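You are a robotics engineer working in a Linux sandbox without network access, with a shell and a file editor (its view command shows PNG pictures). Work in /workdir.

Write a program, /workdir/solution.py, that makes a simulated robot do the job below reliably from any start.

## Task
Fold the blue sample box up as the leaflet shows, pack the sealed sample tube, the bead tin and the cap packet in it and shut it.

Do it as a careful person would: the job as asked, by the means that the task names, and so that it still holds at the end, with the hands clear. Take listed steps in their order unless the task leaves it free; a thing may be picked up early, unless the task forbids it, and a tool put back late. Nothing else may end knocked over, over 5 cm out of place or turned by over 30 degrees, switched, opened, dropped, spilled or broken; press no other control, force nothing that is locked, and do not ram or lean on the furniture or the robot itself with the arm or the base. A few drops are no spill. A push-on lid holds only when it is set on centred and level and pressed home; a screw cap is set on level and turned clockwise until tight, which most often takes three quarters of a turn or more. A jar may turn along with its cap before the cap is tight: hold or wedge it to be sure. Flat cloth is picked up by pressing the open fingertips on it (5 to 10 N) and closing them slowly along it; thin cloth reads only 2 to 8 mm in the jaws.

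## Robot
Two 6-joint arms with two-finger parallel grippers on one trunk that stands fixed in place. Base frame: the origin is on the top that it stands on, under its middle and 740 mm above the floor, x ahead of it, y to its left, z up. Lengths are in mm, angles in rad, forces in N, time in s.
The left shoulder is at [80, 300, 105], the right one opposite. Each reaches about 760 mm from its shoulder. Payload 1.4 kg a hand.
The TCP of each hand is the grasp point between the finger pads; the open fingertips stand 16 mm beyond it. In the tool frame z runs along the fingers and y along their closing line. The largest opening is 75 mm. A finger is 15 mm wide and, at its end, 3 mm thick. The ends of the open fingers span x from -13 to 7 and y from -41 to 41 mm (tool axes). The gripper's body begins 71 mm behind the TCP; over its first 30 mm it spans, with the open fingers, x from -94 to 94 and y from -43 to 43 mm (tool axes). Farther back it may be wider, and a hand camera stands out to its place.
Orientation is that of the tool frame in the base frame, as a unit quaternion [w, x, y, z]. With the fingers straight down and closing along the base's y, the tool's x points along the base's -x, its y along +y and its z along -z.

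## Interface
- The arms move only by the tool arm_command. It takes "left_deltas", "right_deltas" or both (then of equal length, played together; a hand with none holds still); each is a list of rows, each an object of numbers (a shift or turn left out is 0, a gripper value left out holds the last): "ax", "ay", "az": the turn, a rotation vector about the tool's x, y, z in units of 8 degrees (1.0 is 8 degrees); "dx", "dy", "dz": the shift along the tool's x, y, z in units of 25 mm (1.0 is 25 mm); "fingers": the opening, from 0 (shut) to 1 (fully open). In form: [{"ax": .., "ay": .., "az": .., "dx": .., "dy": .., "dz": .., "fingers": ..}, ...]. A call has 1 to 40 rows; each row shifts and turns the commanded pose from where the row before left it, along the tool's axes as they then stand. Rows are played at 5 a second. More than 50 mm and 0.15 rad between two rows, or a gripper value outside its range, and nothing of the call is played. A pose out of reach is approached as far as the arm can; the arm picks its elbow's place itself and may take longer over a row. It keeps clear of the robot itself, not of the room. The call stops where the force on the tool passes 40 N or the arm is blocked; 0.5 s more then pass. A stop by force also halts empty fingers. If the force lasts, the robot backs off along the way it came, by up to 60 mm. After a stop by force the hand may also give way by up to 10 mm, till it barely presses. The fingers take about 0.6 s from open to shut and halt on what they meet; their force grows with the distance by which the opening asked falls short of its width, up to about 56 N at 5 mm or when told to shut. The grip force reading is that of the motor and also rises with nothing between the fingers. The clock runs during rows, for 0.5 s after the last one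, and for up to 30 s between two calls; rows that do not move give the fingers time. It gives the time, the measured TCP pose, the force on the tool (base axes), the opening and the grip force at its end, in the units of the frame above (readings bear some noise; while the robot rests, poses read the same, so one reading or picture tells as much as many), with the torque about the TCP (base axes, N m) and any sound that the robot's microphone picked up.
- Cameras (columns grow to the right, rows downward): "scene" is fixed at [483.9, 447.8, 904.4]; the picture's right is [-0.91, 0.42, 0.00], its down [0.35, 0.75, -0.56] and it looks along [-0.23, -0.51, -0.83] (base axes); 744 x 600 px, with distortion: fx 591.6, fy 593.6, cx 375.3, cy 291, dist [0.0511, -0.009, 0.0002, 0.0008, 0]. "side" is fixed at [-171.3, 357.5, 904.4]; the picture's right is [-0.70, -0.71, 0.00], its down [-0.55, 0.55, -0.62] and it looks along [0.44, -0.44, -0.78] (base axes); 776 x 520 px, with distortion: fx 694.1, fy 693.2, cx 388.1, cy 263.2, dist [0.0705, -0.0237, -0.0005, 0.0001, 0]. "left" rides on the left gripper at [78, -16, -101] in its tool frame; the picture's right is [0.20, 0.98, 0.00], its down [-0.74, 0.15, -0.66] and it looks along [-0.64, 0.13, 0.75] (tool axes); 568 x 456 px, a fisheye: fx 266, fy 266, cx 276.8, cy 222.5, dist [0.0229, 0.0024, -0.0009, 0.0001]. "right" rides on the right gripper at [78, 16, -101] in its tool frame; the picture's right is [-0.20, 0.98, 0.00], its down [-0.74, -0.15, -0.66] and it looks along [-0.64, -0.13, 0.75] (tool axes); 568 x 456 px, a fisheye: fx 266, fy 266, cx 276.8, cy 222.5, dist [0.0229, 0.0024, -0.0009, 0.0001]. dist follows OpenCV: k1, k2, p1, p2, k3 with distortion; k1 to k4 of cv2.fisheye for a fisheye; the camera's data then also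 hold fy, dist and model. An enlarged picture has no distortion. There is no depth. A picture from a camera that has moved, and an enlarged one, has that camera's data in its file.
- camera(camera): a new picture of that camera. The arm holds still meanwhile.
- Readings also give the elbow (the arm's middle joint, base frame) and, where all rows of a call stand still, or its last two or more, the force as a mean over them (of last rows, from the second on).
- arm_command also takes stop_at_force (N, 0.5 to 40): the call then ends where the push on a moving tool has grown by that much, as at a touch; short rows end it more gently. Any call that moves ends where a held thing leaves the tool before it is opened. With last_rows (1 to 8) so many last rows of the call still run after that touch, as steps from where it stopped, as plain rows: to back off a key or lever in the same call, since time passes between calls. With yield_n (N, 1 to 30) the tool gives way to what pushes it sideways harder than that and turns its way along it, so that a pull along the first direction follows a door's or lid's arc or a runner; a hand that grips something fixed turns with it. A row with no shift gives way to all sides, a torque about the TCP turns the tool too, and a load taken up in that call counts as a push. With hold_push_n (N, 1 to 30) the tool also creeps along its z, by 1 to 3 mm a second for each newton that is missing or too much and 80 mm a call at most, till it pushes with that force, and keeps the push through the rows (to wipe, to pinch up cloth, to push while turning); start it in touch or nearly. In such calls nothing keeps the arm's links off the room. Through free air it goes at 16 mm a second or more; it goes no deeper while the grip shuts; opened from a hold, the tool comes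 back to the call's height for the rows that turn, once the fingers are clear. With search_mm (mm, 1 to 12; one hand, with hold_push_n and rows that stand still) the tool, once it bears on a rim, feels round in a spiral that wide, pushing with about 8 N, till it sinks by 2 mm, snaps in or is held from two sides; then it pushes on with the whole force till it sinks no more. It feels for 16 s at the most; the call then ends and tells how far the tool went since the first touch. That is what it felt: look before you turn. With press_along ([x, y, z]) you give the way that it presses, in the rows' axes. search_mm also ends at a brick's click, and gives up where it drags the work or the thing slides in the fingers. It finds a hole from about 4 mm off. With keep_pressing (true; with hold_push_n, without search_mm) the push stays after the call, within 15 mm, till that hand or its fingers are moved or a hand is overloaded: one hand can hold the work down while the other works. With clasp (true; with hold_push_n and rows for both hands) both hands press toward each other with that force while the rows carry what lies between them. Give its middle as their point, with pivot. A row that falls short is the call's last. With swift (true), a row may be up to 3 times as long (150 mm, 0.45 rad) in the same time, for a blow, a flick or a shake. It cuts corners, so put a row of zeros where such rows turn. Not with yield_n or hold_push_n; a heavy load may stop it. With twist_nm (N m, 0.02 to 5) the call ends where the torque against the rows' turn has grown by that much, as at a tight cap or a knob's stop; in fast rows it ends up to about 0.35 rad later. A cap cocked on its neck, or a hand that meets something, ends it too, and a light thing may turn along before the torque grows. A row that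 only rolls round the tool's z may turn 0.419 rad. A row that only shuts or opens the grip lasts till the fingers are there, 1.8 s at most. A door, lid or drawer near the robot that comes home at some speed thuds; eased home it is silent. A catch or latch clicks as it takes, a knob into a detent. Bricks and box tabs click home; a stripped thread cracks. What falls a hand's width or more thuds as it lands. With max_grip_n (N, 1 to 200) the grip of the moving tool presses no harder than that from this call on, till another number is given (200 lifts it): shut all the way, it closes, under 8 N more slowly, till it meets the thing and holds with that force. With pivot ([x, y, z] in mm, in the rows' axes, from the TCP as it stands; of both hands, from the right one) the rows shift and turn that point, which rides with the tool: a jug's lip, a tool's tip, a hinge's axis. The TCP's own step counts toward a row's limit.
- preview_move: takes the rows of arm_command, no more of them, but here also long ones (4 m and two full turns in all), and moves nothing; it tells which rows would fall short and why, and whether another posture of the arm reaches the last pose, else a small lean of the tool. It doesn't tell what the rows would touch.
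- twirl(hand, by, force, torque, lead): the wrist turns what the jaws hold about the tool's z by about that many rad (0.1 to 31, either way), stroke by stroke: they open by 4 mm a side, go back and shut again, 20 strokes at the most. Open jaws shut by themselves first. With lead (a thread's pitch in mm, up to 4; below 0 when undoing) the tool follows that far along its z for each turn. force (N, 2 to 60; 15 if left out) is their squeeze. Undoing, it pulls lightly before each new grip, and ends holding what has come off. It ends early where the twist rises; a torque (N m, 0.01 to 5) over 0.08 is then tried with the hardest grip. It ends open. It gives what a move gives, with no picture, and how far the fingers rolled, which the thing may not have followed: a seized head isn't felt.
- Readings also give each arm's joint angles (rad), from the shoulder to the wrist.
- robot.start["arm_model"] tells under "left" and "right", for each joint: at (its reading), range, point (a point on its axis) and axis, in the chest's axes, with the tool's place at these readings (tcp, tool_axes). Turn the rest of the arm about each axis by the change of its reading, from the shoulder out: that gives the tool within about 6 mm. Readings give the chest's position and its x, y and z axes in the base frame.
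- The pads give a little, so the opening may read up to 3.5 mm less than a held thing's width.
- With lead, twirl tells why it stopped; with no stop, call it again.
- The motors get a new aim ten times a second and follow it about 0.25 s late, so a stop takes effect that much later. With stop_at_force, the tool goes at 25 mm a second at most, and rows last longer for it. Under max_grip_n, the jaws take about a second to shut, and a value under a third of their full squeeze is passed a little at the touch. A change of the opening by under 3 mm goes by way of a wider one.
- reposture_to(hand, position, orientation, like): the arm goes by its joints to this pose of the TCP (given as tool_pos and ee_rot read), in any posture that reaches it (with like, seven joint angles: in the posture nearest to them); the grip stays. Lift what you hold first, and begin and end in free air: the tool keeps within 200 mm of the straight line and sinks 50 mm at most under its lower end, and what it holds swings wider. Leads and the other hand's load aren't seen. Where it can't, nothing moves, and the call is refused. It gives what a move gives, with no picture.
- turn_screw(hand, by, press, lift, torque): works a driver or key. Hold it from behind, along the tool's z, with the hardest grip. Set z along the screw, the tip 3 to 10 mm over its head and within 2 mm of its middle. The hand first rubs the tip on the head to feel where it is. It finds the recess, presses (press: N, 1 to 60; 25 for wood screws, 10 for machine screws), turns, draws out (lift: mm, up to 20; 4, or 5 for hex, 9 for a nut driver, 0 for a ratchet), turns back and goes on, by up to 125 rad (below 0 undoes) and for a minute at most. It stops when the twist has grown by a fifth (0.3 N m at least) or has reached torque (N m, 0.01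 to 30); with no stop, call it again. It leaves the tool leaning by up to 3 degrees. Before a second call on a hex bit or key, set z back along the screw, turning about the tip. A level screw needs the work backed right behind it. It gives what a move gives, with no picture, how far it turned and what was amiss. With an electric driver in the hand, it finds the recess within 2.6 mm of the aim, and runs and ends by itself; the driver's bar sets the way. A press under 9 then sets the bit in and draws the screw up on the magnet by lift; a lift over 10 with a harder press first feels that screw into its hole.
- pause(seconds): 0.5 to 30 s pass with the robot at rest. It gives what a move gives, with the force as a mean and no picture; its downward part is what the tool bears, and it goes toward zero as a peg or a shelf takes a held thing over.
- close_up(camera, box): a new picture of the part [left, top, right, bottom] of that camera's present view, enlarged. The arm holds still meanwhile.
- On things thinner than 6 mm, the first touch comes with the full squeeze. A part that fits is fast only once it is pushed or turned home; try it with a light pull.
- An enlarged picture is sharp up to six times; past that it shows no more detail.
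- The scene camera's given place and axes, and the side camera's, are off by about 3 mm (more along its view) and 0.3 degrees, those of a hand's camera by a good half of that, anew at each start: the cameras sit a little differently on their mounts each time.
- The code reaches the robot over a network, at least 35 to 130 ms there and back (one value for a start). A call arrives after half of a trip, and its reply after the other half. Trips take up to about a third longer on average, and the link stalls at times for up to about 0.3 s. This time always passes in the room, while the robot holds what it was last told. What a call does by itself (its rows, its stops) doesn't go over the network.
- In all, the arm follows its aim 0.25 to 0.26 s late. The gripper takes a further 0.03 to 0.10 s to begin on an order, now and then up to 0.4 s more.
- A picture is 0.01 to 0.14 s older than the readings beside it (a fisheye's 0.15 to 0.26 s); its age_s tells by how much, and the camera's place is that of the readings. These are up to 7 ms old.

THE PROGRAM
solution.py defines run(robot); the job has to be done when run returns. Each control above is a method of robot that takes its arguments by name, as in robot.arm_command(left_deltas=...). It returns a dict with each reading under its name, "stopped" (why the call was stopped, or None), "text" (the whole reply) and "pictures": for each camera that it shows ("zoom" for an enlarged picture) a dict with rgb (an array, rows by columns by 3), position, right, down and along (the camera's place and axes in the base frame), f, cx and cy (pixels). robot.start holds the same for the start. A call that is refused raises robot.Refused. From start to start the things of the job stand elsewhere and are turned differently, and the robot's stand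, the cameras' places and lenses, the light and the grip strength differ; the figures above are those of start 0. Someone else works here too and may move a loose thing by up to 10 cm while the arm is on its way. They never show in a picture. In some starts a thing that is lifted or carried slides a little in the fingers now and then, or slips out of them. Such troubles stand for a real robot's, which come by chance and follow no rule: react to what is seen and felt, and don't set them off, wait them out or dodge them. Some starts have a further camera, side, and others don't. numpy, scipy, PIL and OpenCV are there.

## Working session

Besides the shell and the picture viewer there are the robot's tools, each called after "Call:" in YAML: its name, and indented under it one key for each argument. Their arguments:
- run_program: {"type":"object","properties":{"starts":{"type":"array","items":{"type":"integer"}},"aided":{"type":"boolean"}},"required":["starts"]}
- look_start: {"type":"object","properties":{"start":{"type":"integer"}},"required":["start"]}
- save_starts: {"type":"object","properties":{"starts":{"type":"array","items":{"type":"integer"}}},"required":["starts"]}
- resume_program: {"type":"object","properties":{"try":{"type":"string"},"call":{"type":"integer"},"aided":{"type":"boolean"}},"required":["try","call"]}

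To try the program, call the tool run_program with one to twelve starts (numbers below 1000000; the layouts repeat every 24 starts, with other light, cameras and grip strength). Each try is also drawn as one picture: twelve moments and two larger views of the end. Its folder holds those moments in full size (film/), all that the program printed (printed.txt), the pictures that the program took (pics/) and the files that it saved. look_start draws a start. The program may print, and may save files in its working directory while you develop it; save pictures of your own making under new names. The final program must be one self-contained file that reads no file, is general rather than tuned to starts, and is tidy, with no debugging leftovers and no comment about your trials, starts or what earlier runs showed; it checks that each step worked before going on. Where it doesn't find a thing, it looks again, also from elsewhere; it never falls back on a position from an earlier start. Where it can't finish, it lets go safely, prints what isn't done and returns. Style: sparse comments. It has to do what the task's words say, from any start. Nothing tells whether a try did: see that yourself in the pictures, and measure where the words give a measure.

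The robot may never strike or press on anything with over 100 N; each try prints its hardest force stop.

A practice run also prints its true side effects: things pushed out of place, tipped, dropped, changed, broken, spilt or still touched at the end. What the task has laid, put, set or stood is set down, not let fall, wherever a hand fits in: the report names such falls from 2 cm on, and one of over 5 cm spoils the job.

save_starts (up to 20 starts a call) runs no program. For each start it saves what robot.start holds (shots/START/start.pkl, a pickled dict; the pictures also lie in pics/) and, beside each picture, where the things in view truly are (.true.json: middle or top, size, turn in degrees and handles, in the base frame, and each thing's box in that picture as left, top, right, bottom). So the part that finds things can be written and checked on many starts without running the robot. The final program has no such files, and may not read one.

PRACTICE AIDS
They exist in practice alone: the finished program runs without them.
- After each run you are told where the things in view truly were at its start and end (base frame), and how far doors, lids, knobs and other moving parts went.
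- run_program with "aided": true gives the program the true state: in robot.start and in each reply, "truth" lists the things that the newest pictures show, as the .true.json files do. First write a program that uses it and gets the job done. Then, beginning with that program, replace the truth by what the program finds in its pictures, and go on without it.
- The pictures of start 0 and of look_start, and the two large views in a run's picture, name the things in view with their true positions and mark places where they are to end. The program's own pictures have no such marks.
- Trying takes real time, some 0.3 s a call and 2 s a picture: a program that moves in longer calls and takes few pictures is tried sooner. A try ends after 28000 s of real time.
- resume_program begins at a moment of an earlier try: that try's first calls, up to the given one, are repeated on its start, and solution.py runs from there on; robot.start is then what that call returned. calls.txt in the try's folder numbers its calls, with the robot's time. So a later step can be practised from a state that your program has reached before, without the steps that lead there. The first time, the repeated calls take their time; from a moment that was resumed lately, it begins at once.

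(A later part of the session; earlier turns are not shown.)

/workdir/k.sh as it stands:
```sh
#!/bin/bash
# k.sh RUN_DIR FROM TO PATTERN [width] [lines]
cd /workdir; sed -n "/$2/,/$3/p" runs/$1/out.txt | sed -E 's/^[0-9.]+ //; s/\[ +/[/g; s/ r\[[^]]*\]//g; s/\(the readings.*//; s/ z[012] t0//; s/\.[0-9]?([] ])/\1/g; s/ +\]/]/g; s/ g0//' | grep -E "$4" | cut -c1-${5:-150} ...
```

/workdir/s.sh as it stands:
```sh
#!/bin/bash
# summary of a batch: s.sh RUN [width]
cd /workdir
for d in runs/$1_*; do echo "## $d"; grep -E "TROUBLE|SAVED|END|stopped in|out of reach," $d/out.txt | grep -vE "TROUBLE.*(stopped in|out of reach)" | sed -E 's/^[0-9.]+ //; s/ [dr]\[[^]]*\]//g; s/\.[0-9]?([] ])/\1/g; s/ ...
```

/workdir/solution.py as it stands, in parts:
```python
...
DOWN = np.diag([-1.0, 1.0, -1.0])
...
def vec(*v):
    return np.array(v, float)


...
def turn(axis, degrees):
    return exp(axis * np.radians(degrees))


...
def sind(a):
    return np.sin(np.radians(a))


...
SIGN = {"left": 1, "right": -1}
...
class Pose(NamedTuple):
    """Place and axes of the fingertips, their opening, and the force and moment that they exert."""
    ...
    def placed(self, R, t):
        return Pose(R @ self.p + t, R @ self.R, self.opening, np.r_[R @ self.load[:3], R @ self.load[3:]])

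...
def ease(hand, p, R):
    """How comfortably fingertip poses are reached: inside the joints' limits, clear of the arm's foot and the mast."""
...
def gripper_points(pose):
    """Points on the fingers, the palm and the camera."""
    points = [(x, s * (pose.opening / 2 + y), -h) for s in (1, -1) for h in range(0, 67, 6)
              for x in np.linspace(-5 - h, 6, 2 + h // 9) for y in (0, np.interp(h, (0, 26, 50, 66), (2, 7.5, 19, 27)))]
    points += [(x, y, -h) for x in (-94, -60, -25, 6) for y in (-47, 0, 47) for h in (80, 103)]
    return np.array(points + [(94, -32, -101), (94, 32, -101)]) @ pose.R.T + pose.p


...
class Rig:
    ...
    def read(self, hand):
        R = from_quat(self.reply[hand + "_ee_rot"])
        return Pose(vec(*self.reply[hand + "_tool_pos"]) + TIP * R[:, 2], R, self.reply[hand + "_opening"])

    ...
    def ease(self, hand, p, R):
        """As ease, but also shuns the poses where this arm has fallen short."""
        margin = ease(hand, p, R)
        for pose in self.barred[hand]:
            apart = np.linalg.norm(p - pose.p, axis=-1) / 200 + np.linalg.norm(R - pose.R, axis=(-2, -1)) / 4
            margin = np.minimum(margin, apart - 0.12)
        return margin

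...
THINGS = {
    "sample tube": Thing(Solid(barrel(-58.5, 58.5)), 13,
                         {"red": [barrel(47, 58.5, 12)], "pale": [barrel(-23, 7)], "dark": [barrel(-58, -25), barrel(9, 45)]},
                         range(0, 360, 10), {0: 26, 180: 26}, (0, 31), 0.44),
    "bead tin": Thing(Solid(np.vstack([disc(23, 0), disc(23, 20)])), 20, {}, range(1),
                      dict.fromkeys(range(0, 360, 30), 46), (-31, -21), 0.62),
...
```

```bash
cd /workdir && ./s.sh 080
```

```text
## runs/080_start48
survey:23 raise_sides:99 turn_ears:153 curl_front:194 roll_front:209 
#263 stroke:1518 |r [82 187 -1] o67 g4  STOP row 3 40N
raise_wings:315 raise_flap:351 raise_back:374 pack:432 
TROUBLE shut the box has been moved
TROUBLE shut the box has been moved
TROUBLE shut the box has been moved
TROUBLE shut the box has been moved
TROUBLE shut the box has been moved
## runs/080_start51
survey:23 
#26 drag:1421 |l [-26 201 4] o74  STOP row 7 40N
TROUBLE raise_sides the box has been moved
raise_sides:151 turn_ears:206 curl_front:233 roll_front:247 
#304 stroke:1518 |l [-82 184 1] o68  STOP row 4 40N
#327 stroke:1518 |l [-81 186 -0] o61  STOP row 4 40N
raise_wings:353 raise_flap:389 raise_back:410 
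#451 transfer:1772 |l [-185 -272 20] o68   REACH row 4: the arm would meet the robot's body; short by 7 mm and 0 rad)"]
#467 transfer:1772 |l [-187 -268 49] o75   REACH row 2: the arm would meet the robot's body; short by 5 mm and 0 rad)"]
#483 transfer:1772 |l [-189 -270 50] o75   REACH row 2: the arm would meet the robot's body; short by 6 mm and 0 rad)"]
#499 transfer:1772 |l [-189 -268 47] o75   REACH row 2: the arm would meet the robot's body; short by 5 mm and 0.017 rad)"]
#515 transfer:1772 |l [-188 -268 48] o75   REACH row 2: the arm would meet the robot's body; short by 4 mm and 0 rad)"]
## runs/080_start53
survey:23 
#44 stroke:1518 |r [89 -17 1 ] o65  STOP row 4 40N
raise_sides:107 turn_ears:162 curl_front:194 roll_front:208 
#261 stroke:1518 |r [85 186 0] o68  STOP row 2 40N
#275 stroke:1518 |r [85 187 -0] o63 g2  STOP row 4 40N
#290 stroke:1522 |r [83 188 -0] o62 g5  STOP row 2 40N
#314 stroke:1518 |r [83 186 -1] o68  STOP row 3 40N
TROUBLE raise_wings the panel wing+ does not stay up
raise_wings:359 raise_flap:386 
#401 raise_back:1674 |r [-0 133 41] o0 g41 lid=39 back=19  STOP row 21 40N
raise_back:434 pack:492 
TROUBLE shut the box has been moved
TROUBLE shut the box has been moved
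TROUBLE shut the box is not to be seen
TROUBLE shut the box has been moved
TROUBLE shut the box has been moved
## runs/080_start54
survey:23 
#79 stroke:1522 |r [88 1 16] o49 side+=29  STOP row 20 40N
raise_sides:109 turn_ears:164 curl_front:191 
TROUBLE roll_front the tabs do not click into their slots
TROUBLE roll_front the tabs do not click into their slots
TROUBLE roll_front the tabs do not click into their slots
TROUBLE roll_front the tabs do not click into their slots
TROUBLE roll_front the tabs do not click into their slots
## runs/080_start55
survey:23 raise_sides:89 turn_ears:144 curl_front:171 roll_front:183 
#190 stroke:1518 |r [85 186 -0] o63 g1  STOP row 4 40N
raise_wings:266 raise_flap:319 
#336 raise_back:1674 |r [-2 131 40] o0 lid=38 back=19  STOP row 23 42N
raise_back:375 pack:426 shut:448 
END back=87 hind+=89 lid=94 wing+=88 wing-=87 side+=89 side-=89 flap=86 rim=84 
## runs/080_start58
survey:23 
#36 stroke:1518 |r [92 -18 1] o72 g1  STOP row 2 40N
raise_sides:105 turn_ears:162 curl_front:189 roll_front:204 raise_wings:283 raise_flap:324 raise_back:341 pack:388 shut:404 
END back=88 hind-=91 hind+=91 lid=94 wing-=87 wing+=87 side-=89 
## runs/080_start59
survey:23 
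#28 stroke:1518 |r [94 -0 1] o72 g2  STOP row 2 40N
#52 stroke:1522 |r [90 1 0] o64 g4  STOP row 2 40N
raise_sides:106 
#156 turn_ear:1583 |l [-86 -111 60] o62   REACH row 1: joint 4 at its end (1 is at the shoulder); short by 7 mm and 0 rad)']
turn_ears:180 curl_front:213 
TROUBLE roll_front the tabs do not click into their slots
roll_front:290 
#305 stroke:1518 |r [86 183 -1] o69  STOP row 3 40N
#341 stroke:1518 |r [-82 185 0] o62 g2  STOP row 4 40N
raise_wings:378 
#383 stroke:1518 |r [0 244 1 ] o62  STOP row 4 40N
raise_flap:421 
#436 raise_back:1674 |r [-1 135 39] o0 z3 t2 lid=37 back=18  STOP row 22 40N
#461 raise_back:1674 |r [2 139 40] o0 g39 lid=39 back=18  STOP row 21 40N
#484 raise_back:1674 |r [1 137 42] o0 lid=38 back=18  STOP row 21 40N
raise_back:513 pack:569 shut:585 
END back=87 hind+=90 hind-=90 lid=94 wing+=90 wing-=87 
## runs/080_start60
survey:23 
#28 stroke:1518 |r [97 0 2] o67 g8  STOP row 4 40N
raise_sides:98 turn_ears:169 
#194 curl_front:1611 |l [19 -152 23 ] o45  STOP row 2 40N
curl_front:218 roll_front:255 
#314 stroke:1518 |r [84 185 0] o66  STOP row 3 40N
raise_wings:352 raise_flap:380 raise_back:401 pack:456 shut:474 
END back=87 hind+=89 hind-=89 lid=96 wing+=88 wing-=88 side+=90 side-=90 
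## runs/080_start65
survey:23 
#53 stroke:1533 |r [-57 2 13] o38 side-=105  STOP row 15 48N
raise_sides:122 turn_ears:177 curl_front:216 
TROUBLE roll_front the tabs do not click into their slots
TROUBLE roll_front the tabs do not click into their slots
TROUBLE roll_front the tabs do not click into their slots
TROUBLE roll_front the tabs do not click into their slots
TROUBLE roll_front the tabs do not click into their slots
## runs/080_start67
survey:23 raise_sides:94 turn_ears:149 curl_front:182 roll_front:195 
#257 stroke:1518 |r [80 186 0] o68  STOP row 2 40N
raise_wings:277 
#282 stroke:1518 |r [4 243 1] o69  STOP row 3 40N
raise_flap:332 raise_back:353 pack:405 shut:423 
END back=88 hind+=90 lid=95 wing+=88 wing-=88 side+=90 side-=90 rim=82 flap=84 inner=97 
## runs/080_start69
survey:23 raise_sides:88 turn_ears:142 curl_front:181 
#212 hold_down:1550 |r [3 28 8] o29  STOP row 5 43N
roll_front:234 
#249 stroke:1518 |r [85 185 0] o64 g2  STOP row 4 40N
raise_wings:311 raise_flap:349 raise_back:370 pack:417 shut:433 
END back=88 hind+=89 hind-=90 lid=94 wing+=88 wing-=88 side+=90 side-=90 
## runs/080_start70
survey:23 
TROUBLE raise_sides the panel side- does not stay up
raise_sides:144 
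#184 hold_down:1547 |r [83 -9 71] o50   REACH row 2: the arm would meet the other arm; short by 16 mm and 0.035 rad)']
turn_ears:215 curl_front:296 roll_front:319 raise_wings:473 raise_flap:501 raise_back:526 pack:575 shut:595 
END back=87 hind+=90 lid=95 wing-=88 side-=90 wing+=88 side+=90 
03:19:07
```

```bash
cd /workdir && ./k.sh 080_start48 "SAVED pack" "xxx" "." 210 24; echo; ./k.sh 080_start53 "SAVED pack" "xxx" "." 210 20
```

```text
SAVED pack call 432 box 307 -155 -179 rim=81 inner=98 front=89 side+=90 fore-=90 hind+=91 flap=57 side-=90 back=38 hind-=90 lid=24 
===== shut
station [('back', 1, -20), ('front', -1, 20)] 1.3s [311 -157  180] margin 0.22 crowd 0
#433 shut:1836 |r [0 243 34] d[0 3 1] F[1 0 1] o58  
#434 shut:1836 |l [-1 -108 55] d[-1 -1 0] F[0 0 0] o0 g43  
   seen ri,le 0.85 bare 0.04 [314 -158  181] 
#437 shut:1841 |r [1 173 32] d[1 3 -0] F[-1 1 0] o58 |l [-0 -85 34] d[-0 -1 -1] F[0 0 1] o0 g42  
#438 shut:1841 |r [-7 45 60] d[-7 -1 10] F[4 12 19] o58 g1 |l [-13 -82 36] d[-13 -9 1] F[0 -4 3] o0 g43 box 317 -144 179 tube [-1  9 16] -3 t0 tin [-36 -32  13] 126 t0 packet [24 -38  13] 87 t0 lid=47 back=88 w
#439 shut:1841 |r [-8 41 62] d[-8 -5 11] F[0 4 13] o58 g2 |l [-1 -73 86] d[-1 0 0] F[-1 -1 1] o36 box 317 -140 179 tube [-1  5 16] -3 t3 tin [-36 -37  13] 126 t0 packet [23 -42  13] 88 t0  
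#440 shut:1841 |r [-11 30 58] d[-11 -13 13] F[0 5 17] o58 g1 |l [6 -49 79] d[6 18 44] F[7 5 10] o35 box 314 -117 -171 tube [-4 -11  16] 7 t36 tin [-30 -66  13] 135 t0 packet [30 -61  13] 98 t0 lid=44 flap=54 ba
#441 shut:1841 |r [0 47 43] d[0 3 -2] F[1 1 0] o58 |l [-1 -48 81] d[-1 -0 -0] F[1 -2 0] o0 g40 box 315 -88 -178 tube [-2 -38  16] 0 t51 tin [-36 -91  13] 128 t0 packet [25 -94  13] 90 t0 back=66 lid=30  
#442 shut:1841 |r [1 54 46] d[1 4 -3] F[2 0 0] o58 |l [0 -53 39] d[0 -5 -6] F[0 0 0] o0 g40 box 315 -77 179 tube [-2 -48  16] -3 t54 tin [-36 -101   13] 125 t0 packet [24 -107   13] 87 t0 lid=27 back=50  
#443 shut:1841 |r [2 91 87] d[2 5 -3] F[1 -1 0] o58 |l [-1 -48 114] d[-1 -0 -2] F[0 -1 -1] o0 g40  
#444 wait  
   seen ri,le,sc,si 0.00 bare 0.28 [314 -158  181]  !flap 65(54) !wing+ 83(75) !wing- 84(75) !!place [315.0, -77]
   seen ri,le,sc,si 0.42 bare 0.26 [320 -141  180]  !flap 65(54) !wing+ 83(75) !wing- 84(75) !!place [315.0, -77]
   seen ri,le,sc,si,sc,si 0.91 bare 0.15 [319 -80 179]  !flap 65(54) !wing+ 83(75) !wing- 84(75)
   scan back 36..90 -> 54 true 48 lid 20..92 -> 20 true 27
   seen ri,le,sc,si,sc,si 0.60 bare 0.10 [319 -79 178]  !back 54(48) !lid 20(27) !flap 61(54) !wing+ 83(75) !wing- 84(75)
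TROUBLE shut the box has been moved
#451 park:1235 |l [24 -506 162] d[0 -1 2] F[-1 -1 1] o72  
#452 park:1235 |r [7 346 161] d[-0 1 1] F[0 0 0] o75  
#453 overlook:1282 |r [60 2 124] d[0 1 -0] F[0 0 0] o75  
   seen ri,sc,si 0.64 bare 0.13 [318 -81 179]  !inner 91(98) !back 53(48) !lid 21(27) !flap 61(54) !wing- 83(75)

SAVED pack call 492 box 319 -152 -180 rim=84 inner=95 front=89 side+=92 fore-=90 hind+=89 side-=90 flap=55 back=40 hind-=91 wing+=87 
===== shut
station [('back', 1, -20), ('front', -1, 20)] 1.9s [323 -153  180] margin 0.24 crowd 0
#493 shut:1836 |r [1 236 38] d[1 -0 0] F[-1 1 0] o58  
#494 shut:1836 |l [0 -105 53] d[0 1 -2] F[-1 1 0] o0 g42  
   seen ri,le 0.50 bare 0.04 [326 -152  182] 
#497 shut:1841 |r [-0 166 36] d[-0 0 -1] F[0 0 -1] o58 |l [-1 -83 32] d[-1 1 -3] F[1 -1 1] o0 g41  
#498 shut:1841 |r [-9 46 61] d[-9 -0 10] F[3 15 20] o57 |l [-14 -81 35] d[-14 -8 -0] F[-1 -8 3] o0 g42 box 331 -141 179 tube [-3 26 16] 178 t18 tin [-40 -32  13] 76 t0 packet [22 -34  13] 87 t0 lid=44 back=90 w
#499 shut:1841 |r [-9 40 62] d[-9 -6 11] F[-2 3 10] o58 g2 |l [-1 -72 84] d[-1 0 -0] F[0 -1 0] o35 box 331 -133 180 tube [-2 19 16] 178 t22 tin [-39 -39  13] 77 t0 packet [23 -42  13] 87 t0 wing+=81  
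#500 shut:1841 |r [-8 34 56] d[-8 -9 11] F[-1 4 12] o58 g1 |l [7 -44 77] d[7 22 42] F[9 -1 14] o34 box 325 -112 -170 tube [-3  1 16] -171 t37 tin [-30 -67  13] 86 t0 packet [32 -58  13] 97 t0 rim=93 wing+=78 hi
#501 shut:1841 |r [1 47 45] d[1 3 -0] F[0 1 1] o58 |l [-2 -46 78] d[-2 1 -2] F[1 -1 0] o0 g41 box 326 -97 -177 tube [-1 -14  16] -178 t35 tin [-34 -78  13] 80 t0 packet [28 -76  13] 90 t0 back=80 lid=34 hind+=9
#502 shut:1841 |r [4 54 47] d[4 3 -3] F[-1 1 0] o58 |l [2 -50 38] d[2 -2 -8] F[0 -1 0] o0 g42 box 326 -72 179 tube [0 -37  16] 178 t42 tin [-38 -100   13] 75 t0 packet [25 -103   13] 86 t0 lid=27 back=49  
#503 shut:1841 |r [2 88 87] d[2 2 -2] F[1 0 0] o58 |l [-0 -47 112] d[-0 1 -3] F[-1 0 0] o0 g42  
#504 wait  
   seen ri,le,sc,si 0.00 bare 0.47 [326 -152  182]  !rim 83(93) !inner 94(86) !flap 65(54) !wing+ 89(78) !!place [326.0, -72]
   seen ri,le,sc,si 0.41 bare 0.42 [328 -135  178]  !rim 83(93) !inner 94(86) !flap 65(54) !wing+ 89(78) !!place [326.0, -72]
   seen ri,le,sc,si,sc,si 0.00 bare 0.42 [322 -136  170]  !rim 83(93) !inner 94(86) !flap 65(54) !wing+ 89(78) !!place [326.0, -72]
   scan back 36..90 -> 78 true 49 lid 20..92 -> 23 true 27
   seen ri,le,sc,si,sc,si 0.00 bare 0.31 [328 -135  178]  !rim 83(93) !inner 94(86) !back 78(49) !lid 23(27) !flap 65(54) !wing+ 89(78) !!place [326.0, -72]
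   seen ri,le,sc,si,sc,si 0.38 bare 0.26 [329 -100  178]  !rim 83(93) !inner 94(86) !back 69(49) !lid 14(27) !flap 70(54) !wing+ 89(78) !!place [326.0, -72]
```

```bash
cd /workdir && ./k.sh 080_start54 "SAVED curl" "xxx" "." 170 32 | tail -n +6; echo; ./k.sh 080_start65 "SAVED curl" "xxx" "." 170 30 | tail -n +6
```

```text
#194 hold_down:1549 |r [-0 24 18] d[-0 -0 1] F[-2 0 1] o29  
#195 hold_down:1550 |r [5 27 0] d[5 2 -6] F[-1 2 24] o29 box 326 -121 -180  
#196 roll_front:1632 |l [10 -104 80] d[1 -0 -0] F[0 -1 0] o75  
   seen le 0.74 bare 0.07 [325 -123  180]  !rim 52(44) !inner 0(8)
#198 roll_front:1635 |l [10 -104 28] d[1 -1 -2] F[1 0 0] o75  
#199 roll_front:1636 |l [9 -39 56] d[0 -0 1] F[-1 -7 4] o75 rim=42 front=91 fore+=97 fore-=96  
#202 roll_front:1638 |r [6 22 -0] d[5 -1 -5] F[0 1 24] o30 g1 inner=106 front=89 rim=70 fore+=90 fore-=90 side-=88 side+=88  
#202 roll_front:1638 |r [6 22 -0] d[5 -1 -5] F[0 1 24] o30 g1  
#203 roll_front:1638 |l [11 -63 9] d[2 0 3] F[2 -6 3] o14 g2  
#203 roll_front:1638 |l [11 -63 9] d[2 0 3] F[2 -6 3] o14 g2  
#204 roll_front:1642 |l [9 -67 9] d[0 -1 0] F[0 0 1] o8 g12 inner=111  
#205 roll_front:1642 |l [8 -67 9] d[-0 -1 0] F[0 0 1] o8 g25  
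#206 roll_front:1642 |l [8 -66 9] d[-0 -1 0] F[1 -3 0] o10 g12 inner=109  
#207 roll_front:1642 |l [8 -66 9] d[-0 -1 0] F[1 -2 0] o12 g1 inner=107  
#208 roll_front:1643 |l [9 -65 61] d[0 0 0] F[0 -1 -1] o60  
#209 let_go:1555 |r [1 63 45] d[1 1 -2] F[0 -1 -1] o29 box 326 -121 -180  
   seen le,ri,sc,si 0.47 bare 0.04 [324 -122   180]  !rim 52(72) !side+ 84(88) !fore+ 84(90) !side- 82(88) !fore- 83(90)
   scan front 5..89 -> 89 true 90 inner 0..96 -> 45 true 107
   seen le,ri,sc,si 0.45 bare 0.04 [324 -122   180]  !rim 52(72) !inner 44(107) !side+ 84(88) !fore+ 84(90) !side- 82(88) !fore- 83(90)
station [('front', 1, -15)] 0.2s [324 -122   180] margin 0.36 crowd 5
#214 hold_down:1547 |r [1 63 46] d[1 1 -1] F[-1 0 1] o29  
   seen ri 0.41 bare 0.01 [325 -119  180]  !rim 52(72) !inner 44(107) !side+ 84(88) !fore+ 84(90) !side- 82(88) !fore- 83(90)
   seen ri 0.42 bare 0.01 [326 -119  180]  !rim 52(72) !inner 43(107) !side+ 84(88) !fore+ 84(90) !side- 82(88) !fore- 83(90)
   seen ri,sc,si 0.59 bare 0.02 [325 -122   179]  !rim 52(72) !inner 44(107) !fore+ 84(90) !side- 82(88) !fore- 83(90)
#218 hold_down:1549 |r [0 27 16] d[0 2 -1] F[-1 -1 0] o29  
#219 hold_down:1550 |r [8 30 -0] d[8 5 -7] F[-1 4 31] o30 box 326 -121 -180  
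#220 hold_down:1552 |r [6 29 1] d[6 4 -5] F[0 5 23] o30  

#219 hold_down:1549 |r [-0 22 17] d[-0 -2 0] F[0 -1 0] o29  
#220 hold_down:1550 |r [4 27 -0] d[4 2 -7] F[-1 2 21] o29 box 288 -147 166  
#221 roll_front:1632 |l [10 -102 82] d[1 1 1] F[0 0 2] o74  
   seen le 0.81 bare 0.06 [294 -156 -194]  !rim 65(56) !inner 0(11) !!place [288.0, -147]
#223 roll_front:1635 |l [8 -102 33] d[-0 0 2] F[0 1 0] o74  
#224 roll_front:1636 |l [8 -38 58] d[-0 1 3] F[0 -7 2] o74 g1 front=91 fore+=99 fore-=99  
#226 roll_front:1638 |r [5 24 -2] d[4 0 -7] F[-1 -5 18] o29 box 287 -145 166 inner=51 rim=98 fore+=91 fore-=91 side-=91 side+=91  
#227 roll_front:1638 |l [10 -61 14] d[1 2 7] F[1 -8 14] o16 g22 box 287 -146 166 inner=92 rim=75 side-=88 side+=88  
#227 roll_front:1638 |l [10 -61 14] d[1 2 7] F[1 -8 14] o16 g22  
#228 roll_front:1642 |l [8 -65 11] d[-0 -0 2] F[2 -2 4] o10 g8 front=90 inner=109 rim=70  
#229 roll_front:1642 |l [9 -66 11] d[0 -0 2] F[0 -1 6] o8 g24  
#230 roll_front:1642 |l [9 -65 9] d[0 0 0] F[1 -2 1] o10 g5  
#231 roll_front:1642 |l [9 -66 9] d[-0 -0 0] F[0 1 3] o8 g25 inner=101 rim=79  
#232 roll_front:1643 |l [7 -65 62] d[0 0 0] F[-1 -1 0] o59 inner=100  
#233 let_go:1555 |r [3 66 43] d[3 4 -5] F[0 1 0] o29 box 287 -147 166  
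   seen le,ri,sc,si 0.49 bare 0.03 [293 -154 -194]  !rim 65(80) !side+ 82(88) !fore+ 82(90) !fore- 82(90) !!place [287.0, -147]
   scan front 5..89 -> 89 true 89 inner 0..96 -> 60 true 99
   seen le,ri,sc,si 0.48 bare 0.03 [293 -154 -194]  !rim 65(80) !inner 60(99) !side+ 82(88) !fore+ 82(90) !fore- 82(90) !!place [287.0, -147]
station [('front', 1, -15)] 0.1s [293 -154 -194] margin 0.33 crowd 0
#238 hold_down:1547 |r [2 67 44] d[2 5 -3] F[1 0 0] o29  
   seen ri 0.00 bare 0.01 [293 -154 -194]  !rim 65(80) !inner 60(99) !side+ 82(88) !fore+ 82(90) !fore- 82(90) !!place [287.0, -147]
   seen ri 0.00 bare 0.01 [293 -154 -194]  !rim 65(80) !inner 60(99) !side+ 82(88) !fore+ 82(90) !fore- 82(90) !!place [287.0, -147]
   seen ri,sc,si 0.57 bare 0.02 [292 -153 -194]  !rim 65(80) !inner 60(99) !side+ 83(88) !fore+ 82(90) !fore- 82(90)
#242 hold_down:1549 |r [2 31 12] d[2 6 -4] F[0 0 1] o29  
#243 hold_down:1550 |r [6 33 -1] d[6 8 -8] F[2 3 29] o29 box 288 -146 165  
```

```bash
cd /workdir && for s in 54 65 59 60 69 70; do echo "# $s"; grep -E "heard|SAVED (curl|roll)" runs/080_start$s/out.txt | sed -E 's/\|.*g[0-9]+ //; s/^[0-9.]+ //' | cut -c1-150 | head -6; done; for s in 48 53; do grep -E "#(438|498) " runs/080_start$s/out.txt | grep shut | sed 's/.*box/box/' ; done;  for s in 48 53 55 58 59 60 67 69 70; do echo $s $(grep -h "SAVED raise_wings" runs/080_start$s/out.txt | grep -oE "(wing|side)[+-]=[0-9]+" | sort) $(grep -A1 "= shut" runs/080_start$s/out.txt | tail -1 | cut -c1-50); done
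```

```text
# 54
SAVED curl_front call 191 box 326 -121 -180 z2 t0 inner=8 hind-=92 hind+=92 rim=44 front=36 side-=82 fore+=84 side+=83 fore-=83 
# 65
SAVED curl_front call 216 box 288 -147 166 z2 t0 hind-=91 inner=11 hind+=92 rim=56 front=36 side-=84 fore+=84 side+=83 fore-=84 
#250 roll_front:1636  ['heard: click, click']
# 59
SAVED curl_front call 213 box 301 -166 -180 z2 t0 hind-=89 hind+=94 inner=6 rim=56 front=36 side-=85 side+=82 fore+=82 fore-=80 
#288 roll_front:1642 box 302 -164 -180 z1 t0 rim=80  ['heard: click, click']
SAVED roll_front call 290 box 302 -164 -180 z2 t0 rim=80 inner=99 front=89 hind+=94 hind-=89 fore+=90 fore-=90 side+=89 side-=89 
# 60
SAVED curl_front call 218 box 244 -199 -180 z2 t0 hind-=90 hind+=90 inner=14 rim=50 side-=84 front=36 fore+=82 side+=81 fore-=80 
#253 roll_front:1638 inner=100 rim=79  ['heard: click, click']
SAVED roll_front call 255 box 244 -195 180 z2 t0 rim=79 inner=100 front=89 hind-=90 fore-=90 hind+=90 fore+=90 side-=89 side+=89 
# 69
SAVED curl_front call 181 box 294 -170 -180 z2 t0 inner=2 hind-=91 hind+=92 rim=56 front=36 side-=82 side+=83 fore+=85 fore-=84 
#232 roll_front:1642  ['heard: click, click']
SAVED roll_front call 234 box 295 -173 -180 z2 t0 rim=80 inner=99 front=89 hind-=91 fore+=90 hind+=91 fore-=90 side+=89 side-=89 
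# 70
SAVED curl_front call 296 box 320 -217 165 z2 t0 hind-=90 hind+=88 inner=2 rim=74 side-=83 front=14 fore+=79 side+=83 fore-=84 
#317 roll_front:1642 rim=83  ['heard: click, click']
SAVED roll_front call 319 box 328 -193 165 z2 t0 rim=83 inner=96 front=89 fore+=90 hind-=90 hind+=88 fore-=90 side+=89 side-=89 
box 317 -144 179 z1 t0 tube [-1.  9. 16.] -3 t0 tin [-36. -32.  13.] 126 t0 packet [ 24. -38.  13.] 87 t0 lid=47 back=88 wing+=77 wing-=77  
box 331 -141 179 z1 t0 tube [-3. 26. 16.] 178 t18 tin [-40. -32.  13.] 76 t0 packet [ 22. -34.  13.] 87 t0 lid=44 back=90 wing+=85  
48 side+=89 side-=90 wing+=82 wing-=83 station [('back', 1, -20), ('front', -1, 20)] 1.3s
53 side+=89 side-=90 wing+=88 wing-=92 station [('back', 1, -20), ('front', -1, 20)] 1.9s
55 side+=89 side-=89 wing+=88 wing-=86 station [('back', 1, 0), ('front', 1, 20)] 1.9s [3
58 side+=89 side-=89 wing+=82 wing-=86 station [('back', 1, 0), ('front', 1, 20)] 0.9s [
59 side+=88 side-=88 wing+=91 wing-=84 station [('back', 1, -20), ('front', 1, 0)] 1.6s [
60 side+=88 side-=90 wing+=86 wing-=89 station [('back', 1, -20), ('front', -1, 20)] 1.0s
67 side+=90 side-=89 wing+=85 wing-=87 station [('back', 1, -20), ('front', -1, 20)] 1.4s
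69 side+=89 side-=89 wing+=85 wing-=86 station [('back', 1, 0), ('front', 1, 20)] 1.9s [3
70 side+=89 side-=90 wing+=86 wing-=85 station [('back', 1, 0), ('front', 1, 0)] 1.9s [ 3
```

```bash
cd /workdir && ./k.sh 080_start48 "= raise_wings" "SAVED raise_wings" "scan|wait|station|1533" 120 40; ls runs/080_start53/pics | tail -5; grep -n "" runs/080_start53/calls.txt | sed -n '496,500p' | cut -c1-120
```

```text
station ['wing-', 0, 1] 0.1s [285  -156  165] margin 0.20 crowd 0
#217 wait wing-=8  
   scan wing- -6..48 -> 10 true 8
#225 wait box 258 -138 163 wing-=38  
   scan wing- 3..48 -> 30 true 28
station ['wing-', 0, 1] 38.2s [286 -154  179] margin 0.31 crowd 0
#247 wait wing-=105  
   scan wing- 23..89 -> 59 true 57
#253 stroke:1533 |r [-48 185 -2] d[0 -0 -9] F[-4 -1 14] o20 box 284 -153 180 wing-=144  
#254 wait  
   scan wing- 52..89 -> 83 true 83
station ['wing+', 0, 1] 0.0s [286 -155  179] margin 0.04 crowd 0
   scan wing+ -6..48 -> 0 true 0
   scan wing+ -6..48 -> 7 true 6
   scan wing+ -1..48 -> 17 true 16
#286 wait box 288 -152 -176  
   scan wing+ 10..89 -> 22 true 20
#294 wait  
   scan wing+ 15..89 -> 29 true 27
#305 wait box 296 -148 -171 wing+=107  
   scan wing+ 22..89 -> 60 true 58
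#311 stroke:1533 |r [55 189 3] d[5 3 -3] F[3 -1 15] o20 g1 box 300 -142 -169 wing+=141  
#312 wait  
   scan wing+ 54..89 -> 83 true 82
714_side.png
715_scene.json
715_scene.png
716_side.json
716_side.png
496:496 944.8 s camera
497:497 946.8 s arm_command
498:498 950.8 s arm_command
499:499 952.8 s arm_command
500:500 956.4 s arm_command
```

```bash
cd /workdir && for s in 53 48 59; do echo "# $s"; ./k.sh 080_start$s "SAVED roll" "= shut" "side[+-]=" 190 12 | grep -v "seen\|SAVED"; done; for s in 54 65 59 60 69 67 55 58 48 70; do echo "# $s $(grep -h 'SAVED curl' runs/080_start$s/out.txt | grep -oE '(rim|front|inner)=[0-9]+' | xargs)"; ./k.sh 080_start$s "= curl_front" "SAVED curl" "curl_front:161[2-5]" 170 4; done
```

```text
# 53
#390 carry:1460 |r [46 -25 64] d[3 2 -3] F[0 1 0] o47 box 313 -116 -179 side+=92  
# 48
# 59
#534 set_down:1804 |l [0 32 29] d[0 1 13] F[2 2 13] o25 g15 tube [11 32 37] -180 t1 side+=92  
# 54 inner=8 rim=44 front=36
#184 curl_front:1612 |l [12 -34 58] d[3 -3 -1] F[-1 -4 24] o43 inner=17 rim=59 front=94 fore+=114 fore-=114 side+=80  
#185 curl_front:1613 |l [11 -50 62] d[2 25 26] F[2 -1 23] o43 inner=14 rim=77 front=75 fore+=93 fore-=95 side-=82 side+=82  
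#187 curl_front:1615 |l [10 -129 100] d[1 0 -1] F[1 -1 -1] o44 inner=8 rim=44 front=36 fore-=83 fore+=84  
# 65 inner=11 rim=56 front=36
#209 curl_front:1612 |l [12 -34 60] d[3 -3 0] F[-1 -5 25] o44 inner=19 rim=61 front=93 fore+=113 fore-=115 side-=82  
#210 curl_front:1613 |l [11 -64 53] d[2 11 17] F[-1 -8 26] o44 inner=9 rim=105 front=50 fore+=88 fore-=88 side-=91 side+=91  
#212 curl_front:1615 |l [9 -126 103] d[0 3 1] F[-2 0 0] o44 inner=11 rim=56 side-=84 side+=83 front=36 fore+=84 fore-=84  
# 59 inner=6 rim=56 front=36
#206 curl_front:1612 |l [11 -30 62] d[2 -0 2] F[0 -4 23] o44 inner=16 rim=63 front=93 fore+=115 fore-=114 side-=82  
#207 curl_front:1613 |l [10 -53 60] d[1 22 24] F[1 -4 21] o44 inner=12 rim=98 front=62 fore+=88 fore-=88 side+=90 side-=90  
#209 curl_front:1615 |l [11 -128 104] d[2 2 2] F[0 -1 -2] o44 inner=6 side+=82 rim=56 side-=85 front=36 fore+=82 fore-=80  
# 60 inner=14 rim=50 front=36
#211 curl_front:1612 |l [16 -32 59] d[-3 -1 -1] F[2 -4 21] o44 inner=36 rim=48 front=92 fore+=104 side-=81 side+=81 fore-=104  
#212 curl_front:1613 |l [16 -57 54] d[-3 18 18] F[4 -7 21] o45 inner=23 rim=93 front=54 fore+=88 fore-=88 side-=90 side+=90  
#214 curl_front:1615 |l [20 -128 103] d[0 2 1] F[0 0 -1] o45 inner=14 side-=84 side+=81 rim=50 front=36 fore+=82 fore-=80  
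# 69 inner=2 rim=56 front=36
#174 curl_front:1612 |l [10 -34 59] d[1 -4 -0] F[-1 -4 25] o44 inner=11 rim=65 front=93 fore+=112 fore-=113 side+=82  
#175 curl_front:1613 |l [9 -58 57] d[0 17 21] F[0 -7 24] o44 inner=5 rim=104 front=59 fore+=88 fore-=88 side-=90 side+=90  
#177 curl_front:1615 |l [8 -130 100] d[-0 -0 -1] F[1 0 0] o44 inner=2 rim=56 side-=82 side+=83 front=36 fore-=84 fore+=85  
# 67 inner=6 rim=56 front=36
#175 curl_front:1612 |l [11 -33 60] d[2 -3 0] F[0 -2 22] o44 box 297 -154 165 inner=15 rim=63 front=93 fore+=110 fore-=110 side+=82  
#176 curl_front:1613 |l [11 -60 54] d[2 15 18] F[-1 -7 25] o44 inner=7 rim=105 front=54 fore+=88 fore-=88 side+=91 side-=91  
#178 curl_front:1615 |l [10 -128 101] d[1 1 -1] F[0 0 0] o45 inner=6 rim=56 side+=82 side-=83 front=36 fore+=84 fore-=83  
# 55 inner=9 rim=70 front=15
#164 curl_front:1612 |l [-16 -34 58] d[3 -4 -1] F[-1 -5 25] o44 inner=16 rim=55 front=95 fore-=116 fore+=116  
#165 curl_front:1613 |l [-19 -81 27] d[1 -5 -8] F[-2 -3 7] o45 inner=14 front=-0 fore-=84 rim=125 fore+=84 side-=82 side+=82  
#167 curl_front:1615 |l [-18 -130 101] d[1 -0 -1] F[0 0 0] o45 inner=9 rim=70 front=14  
# 58 inner=5 rim=70 front=15
#182 curl_front:1612 |l [11 -31 61] d[2 -1 1] F[-1 -3 20] o44 inner=17 rim=67 front=92 fore+=104 fore-=104 side-=84  
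#183 curl_front:1613 |l [10 -81 29] d[1 -5 -6] F[-1 -4 5] o45 g2 inner=8 front=2 rim=124 fore+=83 fore-=85 side+=86  
#185 curl_front:1615 |l [7 -130 100] d[-1 -0 -1] F[0 0 0] o45 inner=5 rim=70 front=15  
# 48 inner=9 rim=51 front=36
#187 curl_front:1612 |l [-18 -32 62] d[1 -2 1] F[0 -2 23] o43 inner=21 rim=58 front=93 fore-=110 fore+=110  
#188 curl_front:1613 |l [-19 -53 59] d[0 22 23] F[0 -3 21] o43 inner=15 rim=95 front=65 fore-=88 side+=90 fore+=88 side-=90  
#190 curl_front:1615 |l [-20 -127 101] d[-0 2 -0] F[0 0 0] o45 inner=9 rim=51 side+=83 side-=82 front=36 fore-=83 fore+=82  
# 70 inner=2 rim=74 front=14
#289 curl_front:1612 |l [9 -33 60] d[0 -3 0] F[0 -2 23] o44 inner=8 rim=63 front=95 fore+=119 fore-=119 side-=78 side+=79  
#290 curl_front:1613 |l [8 -81 27] d[-0 -5 -8] F[-1 -2 6] o44 inner=6 front=-0 rim=130 fore+=82 fore-=84 side-=83 side+=83  
#292 curl_front:1615 |l [7 -131 101] d[-1 -1 -1] F[2 -1 -1] o44 inner=2 rim=74 front=14 fore+=79  
```

```bash
cd /workdir && for s in 53 59; do echo "# $s"; grep -E "reaches|set_down|transfer:17[7-9]" runs/080_start$s/out.txt | sed -E 's/^[0-9.]+ //; s/\[ +/[/g' | head -9 | cut -c1-210; done; echo; grep -E "reaches" runs/080_start51/out.txt | sed -n '3,46p' | awk '{print}' | cut -c1-120 | uniq | head -30; grep -E "#(449|450|451|467) " runs/080_start51/out.txt | cut -c1-200
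```

```text
# 53
   reaches left [310.4 147.4  13.7] margin 0.08 [0.2 -0.8  0.5] [0.1 -0.5 -0.8] True
#449 transfer:1772 |l [5.9 -298.6 13. ] d[-1. 1.2 -0.7] r[0. 0.1 -0.1] F[0 0 -1] o54.4 g0  
#450 transfer:1773 |l [6.1 -298.5 12.5] d[-0.8 1.3 -1.2] r[0.2 -0.2 -0. ] F[0 0 1] o25.5 g16  
#451 transfer:1777 |l [7.5 -299.1 31.2] d[0.6 0.8 -2.5] r[0. -0.4 0.1] F[0 0 -1] o25.5 g16 tube [12. -303.   40.] 104 t2  
#453 set_down:1799 |l [0.1 30.5 63.4] d[0.1 -0.5 -3.8] r[-0.1 -0.9 0.2] F[-1 3 -1] o25.5 g16 tube [6. 29. 65.] -179 t4  
#456 set_down:1804 |l [-3.3 30.4 31.2] d[-3.3 -0.6 15.9] r[-0.2 2.3 0.4] F[3 -2 18] o25.5 g15 tube [4. 31. 42.] -179 t3  
#457 set_down:1805 |l [-4. 30.3 31.1] d[-4. -0.7 23.8] r[-0.3 3.2 0.2] F[7 -1 23] o25.5 g16 box 319 -153 -180 z2 t0 tube [4. 31. 44.] 180 t4  
#458 transfer:1786 |l [-3.6 30.2 70.8] d[-3.6 -0.8 -1.2] r[0.1 0.5 0.1] F[0 -1 0] o35.5 g0 box 320 -151 -180 z2 t0 tube [3. 35. 16.] -179 t19  
#459 transfer:1787 |l [-3.3 30.9 72.7] d[-3.3 -0.1 0.7] r[0.2 0.2 0. ] F[0 -2 0] o74.5 g0 back=40  
# 59
   reaches left [364.5 196.6  13.7] margin 0.32 [0.2 -0.8  0.5] [0.1 -0.5 -0.8] True
#527 transfer:1772 |l [-41.4 -346.5 14.8] d[2.5 1.4 1.2] r[0.5 0. -0.1] F[0 0 0] o54.2 g0  
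#528 transfer:1773 |l [-42.7 -347.2 13.8] d[1.2 0.7 0.1] r[0.3 0.1 0. ] F[0 0 1] o25.7 g14  
#529 transfer:1777 |l [-40. -347. 31.5] d[4. 0.9 -2.2] r[0.4 -0.5 -0. ] F[0 0 -2] o25.7 g15 tube [-29. -347.   38.] 106 t0  
#531 set_down:1799 |l [4.2 31.6 67.3] d[4.2 0.6 0. ] r[0.1 -1. -0.2] F[-1 4 0] o25.7 g14 tube [14. 30. 66.] -180 t2  
#534 set_down:1804 |l [0.9 32.3 29.2] d[0.9 1.3 13.9] r[-0.2 1.4 0. ] F[2 2 13] o25.7 g15 tube [11. 32. 37.] -180 t1 side+=92  
#535 set_down:1805 |l [0.3 32.4 28.9] d[0.3 1.4 21.6] r[-0. 2.2 -0.2] F[5 1 20] o25.7 g14 tube [11. 33. 39.] -180 t2  
#536 transfer:1786 |l [1.1 31.6 74. ] d[1.1 0.6 2. ] r[0. 0.2 -0.2] F[1 -4 0] o35.5 g0 box 313 -151 180 z2 t0 tube [11. 35. 16.] -180 t10 hind+=89  
#537 transfer:1787 |l [1.3 31.1 72.7] d[1.3 0. 0.7] r[0.1 0.1 -0.1] F[-1 2 0] o74.5 g0  

   reaches right [ 105.  -159.    12.4] margin -0.01 [-1.   0.  -0.3] [ 0.3 -0.  -1. ] False
   reaches right [ 105.  -159.    12.4] margin -0.02 [ 1.  -0.  -0.3] [-0.3  0.  -1. ] False
   reaches left [ 105.  -159.    10.5] margin -0.03 [-1.  0.  0.] [ 0.  0. -1.] False
   reaches left [ 105.  -159.    12.4] margin -0.09 [ 1.  -0.  -0.3] [-0.3  0.  -1. ] False
   reaches left [ 105.  -159.    12.4] margin -0.12 [ 0.   1.  -0.3] [-0.  -0.3 -1. ] True
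   reaches right [ 104.  -160.    12.4] margin -0.01 [-1.   0.  -0.3] [ 0.3 -0.  -1. ] False
   reaches right [ 104.  -160.    12.4] margin -0.03 [ 1.  -0.  -0.3] [-0.3  0.  -1. ] False
   reaches left [ 104.  -160.    10.5] margin -0.03 [-1.  0.  0.] [ 0.  0. -1.] True
   reaches right [ 104.  -160.    12.4] margin -0.01 [-1.   0.  -0.3] [ 0.3 -0.  -1. ] False
   reaches right [ 104.  -160.    12.4] margin -0.03 [ 1.  -0.  -0.3] [-0.3  0.  -1. ] False
   reaches left [ 104.  -160.    10.5] margin -0.03 [-1.  0.  0.] [ 0.  0. -1.] True
   reaches right [ 104.  -160.    12.4] margin -0.01 [-1.   0.  -0.3] [ 0.3 -0.  -1. ] False
   reaches right [ 104.  -160.    12.4] margin -0.03 [ 1.  -0.  -0.3] [-0.3  0.  -1. ] False
   reaches left [ 104.  -160.    10.5] margin -0.03 [-1.  0.  0.] [ 0.  0. -1.] True
   reaches right [ 104.  -159.    12.4] margin -0.01 [-1.   0.  -0.3] [ 0.3 -0.  -1. ] False
   reaches right [ 104.  -159.    12.4] margin -0.03 [ 1.  -0.  -0.3] [-0.3  0.  -1. ] False
   reaches left [ 104.  -159.    10.5] margin -0.03 [-1.  0.  0.] [ 0.  0. -1.] True
826.6 #449 transfer:1765 |l [-185.7 -269.1 62.9] d[-1.6 0.7 0.5] r[ 0.2 -0. -0.2] F[0 2 0] o75.0 g0  
828.1 #451 transfer:1772 |l [-185.4 -272.1 20.6] d[0. 0. 0.] r[0. 0. 0.] F[-1 -1 1] o68.0 g0  ["left hand out of reach, approached as far as the arm can: row 4 (row 4: the arm would meet the robot's b
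860.4 #467 transfer:1772 |l [-187. -268.5 49.1] d[0. 0. 0.] r[0. 0. 0.] F[ 1 -2 1] o75.0 g0  ["left hand out of reach, approached as far as the arm can: row 2 (row 2: the arm would meet the robot's bo
```

```bash
cd /workdir && cat > /tmp/w.py <<'E'
exec(open('/workdir/solution.py').read().split("# ---------------------------------------------------------------- development aids")[0])
np.set_printoptions(precision=2, suppress=True, linewidth=200)
box=(turn(Z,-1),vec(304,105,0))
def head(pose):
    p=gripper_points(pose); out=(np.abs(p[:,0])>76)|(np.abs(p[:,1]-3)>62); return p[out,2].min()-46
for name,at,yaw in (("cap packet",vec(109,-158,8),-90),("bead tin",vec(115,-75,8),0)):
  print(name)
  for angle,width in THINGS[name].widths.items():
    for lean in (0,18,-18,32,-32):
        grip = Pose(vec(0, 0, 2.5 + 6 * abs(sind(lean))), turn(Z, angle) @ DOWN @ turn(Y, lean), width)
        take=grip.placed(turn(Z,yaw),at)
        for hand in SIGN:
            m=min(ease(hand,take.p+l*Z,take.R) for l in (0,65))
            if m<(-0.04 if name=="cap packet" else 0.1): continue
            s=""
            for facing in (0,90,180,270):
                b=grip.placed(turn(Z,facing-angle),vec(*THINGS[name].berth,1.6)); put=b.placed(*box)
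                s+=" | %d %.2f h%.0f"%(facing,min(ease(hand,put.p+l*Z,put.R) for l in (0,65)),head(b))
            print(angle,lean,hand,take.R[:,0],take.R[:,2],"%.2f"%m,s)
E
python3 /tmp/w.py
```

```text
cap packet
180 18 right [-0.   -0.95  0.31] [-0.   -0.31 -0.95] -0.02  | 0 -0.82 h-18 | 90 -1.23 h-3 | 180 0.05 h-11 | 270 -0.36 h-22
90 0 left [-1.  0.  0.] [ 0.  0. -1.] -0.02  | 0 0.27 h0 | 90 -0.05 h6 | 180 -0.35 h0 | 270 0.29 h-6
90 0 right [-1.  0.  0.] [ 0.  0. -1.] 0.06  | 0 -0.23 h0 | 90 -0.33 h6 | 180 -0.04 h0 | 270 -0.42 h-6
90 18 right [-0.95  0.    0.31] [-0.31  0.   -0.95] 0.12  | 0 -0.82 h-18 | 90 -1.23 h-11 | 180 0.05 h-15 | 270 -0.36 h-22
90 -18 right [-0.95  0.   -0.31] [ 0.31 -0.   -0.95] 0.01  | 0 0.25 h-2 | 90 0.37 h4 | 180 -0.43 h-2 | 270 -0.52 h4
90 32 right [-0.85 -0.    0.53] [-0.53  0.   -0.85] 0.12  | 0 -1.30 h-32 | 90 -1.87 h-26 | 180 0.10 h-28 | 270 -0.35 h-32
270 -18 right [ 0.95 -0.   -0.31] [-0.31  0.   -0.95] -0.01  | 0 0.25 h-2 | 90 0.37 h4 | 180 -0.43 h-2 | 270 -0.52 h4
bead tin
```

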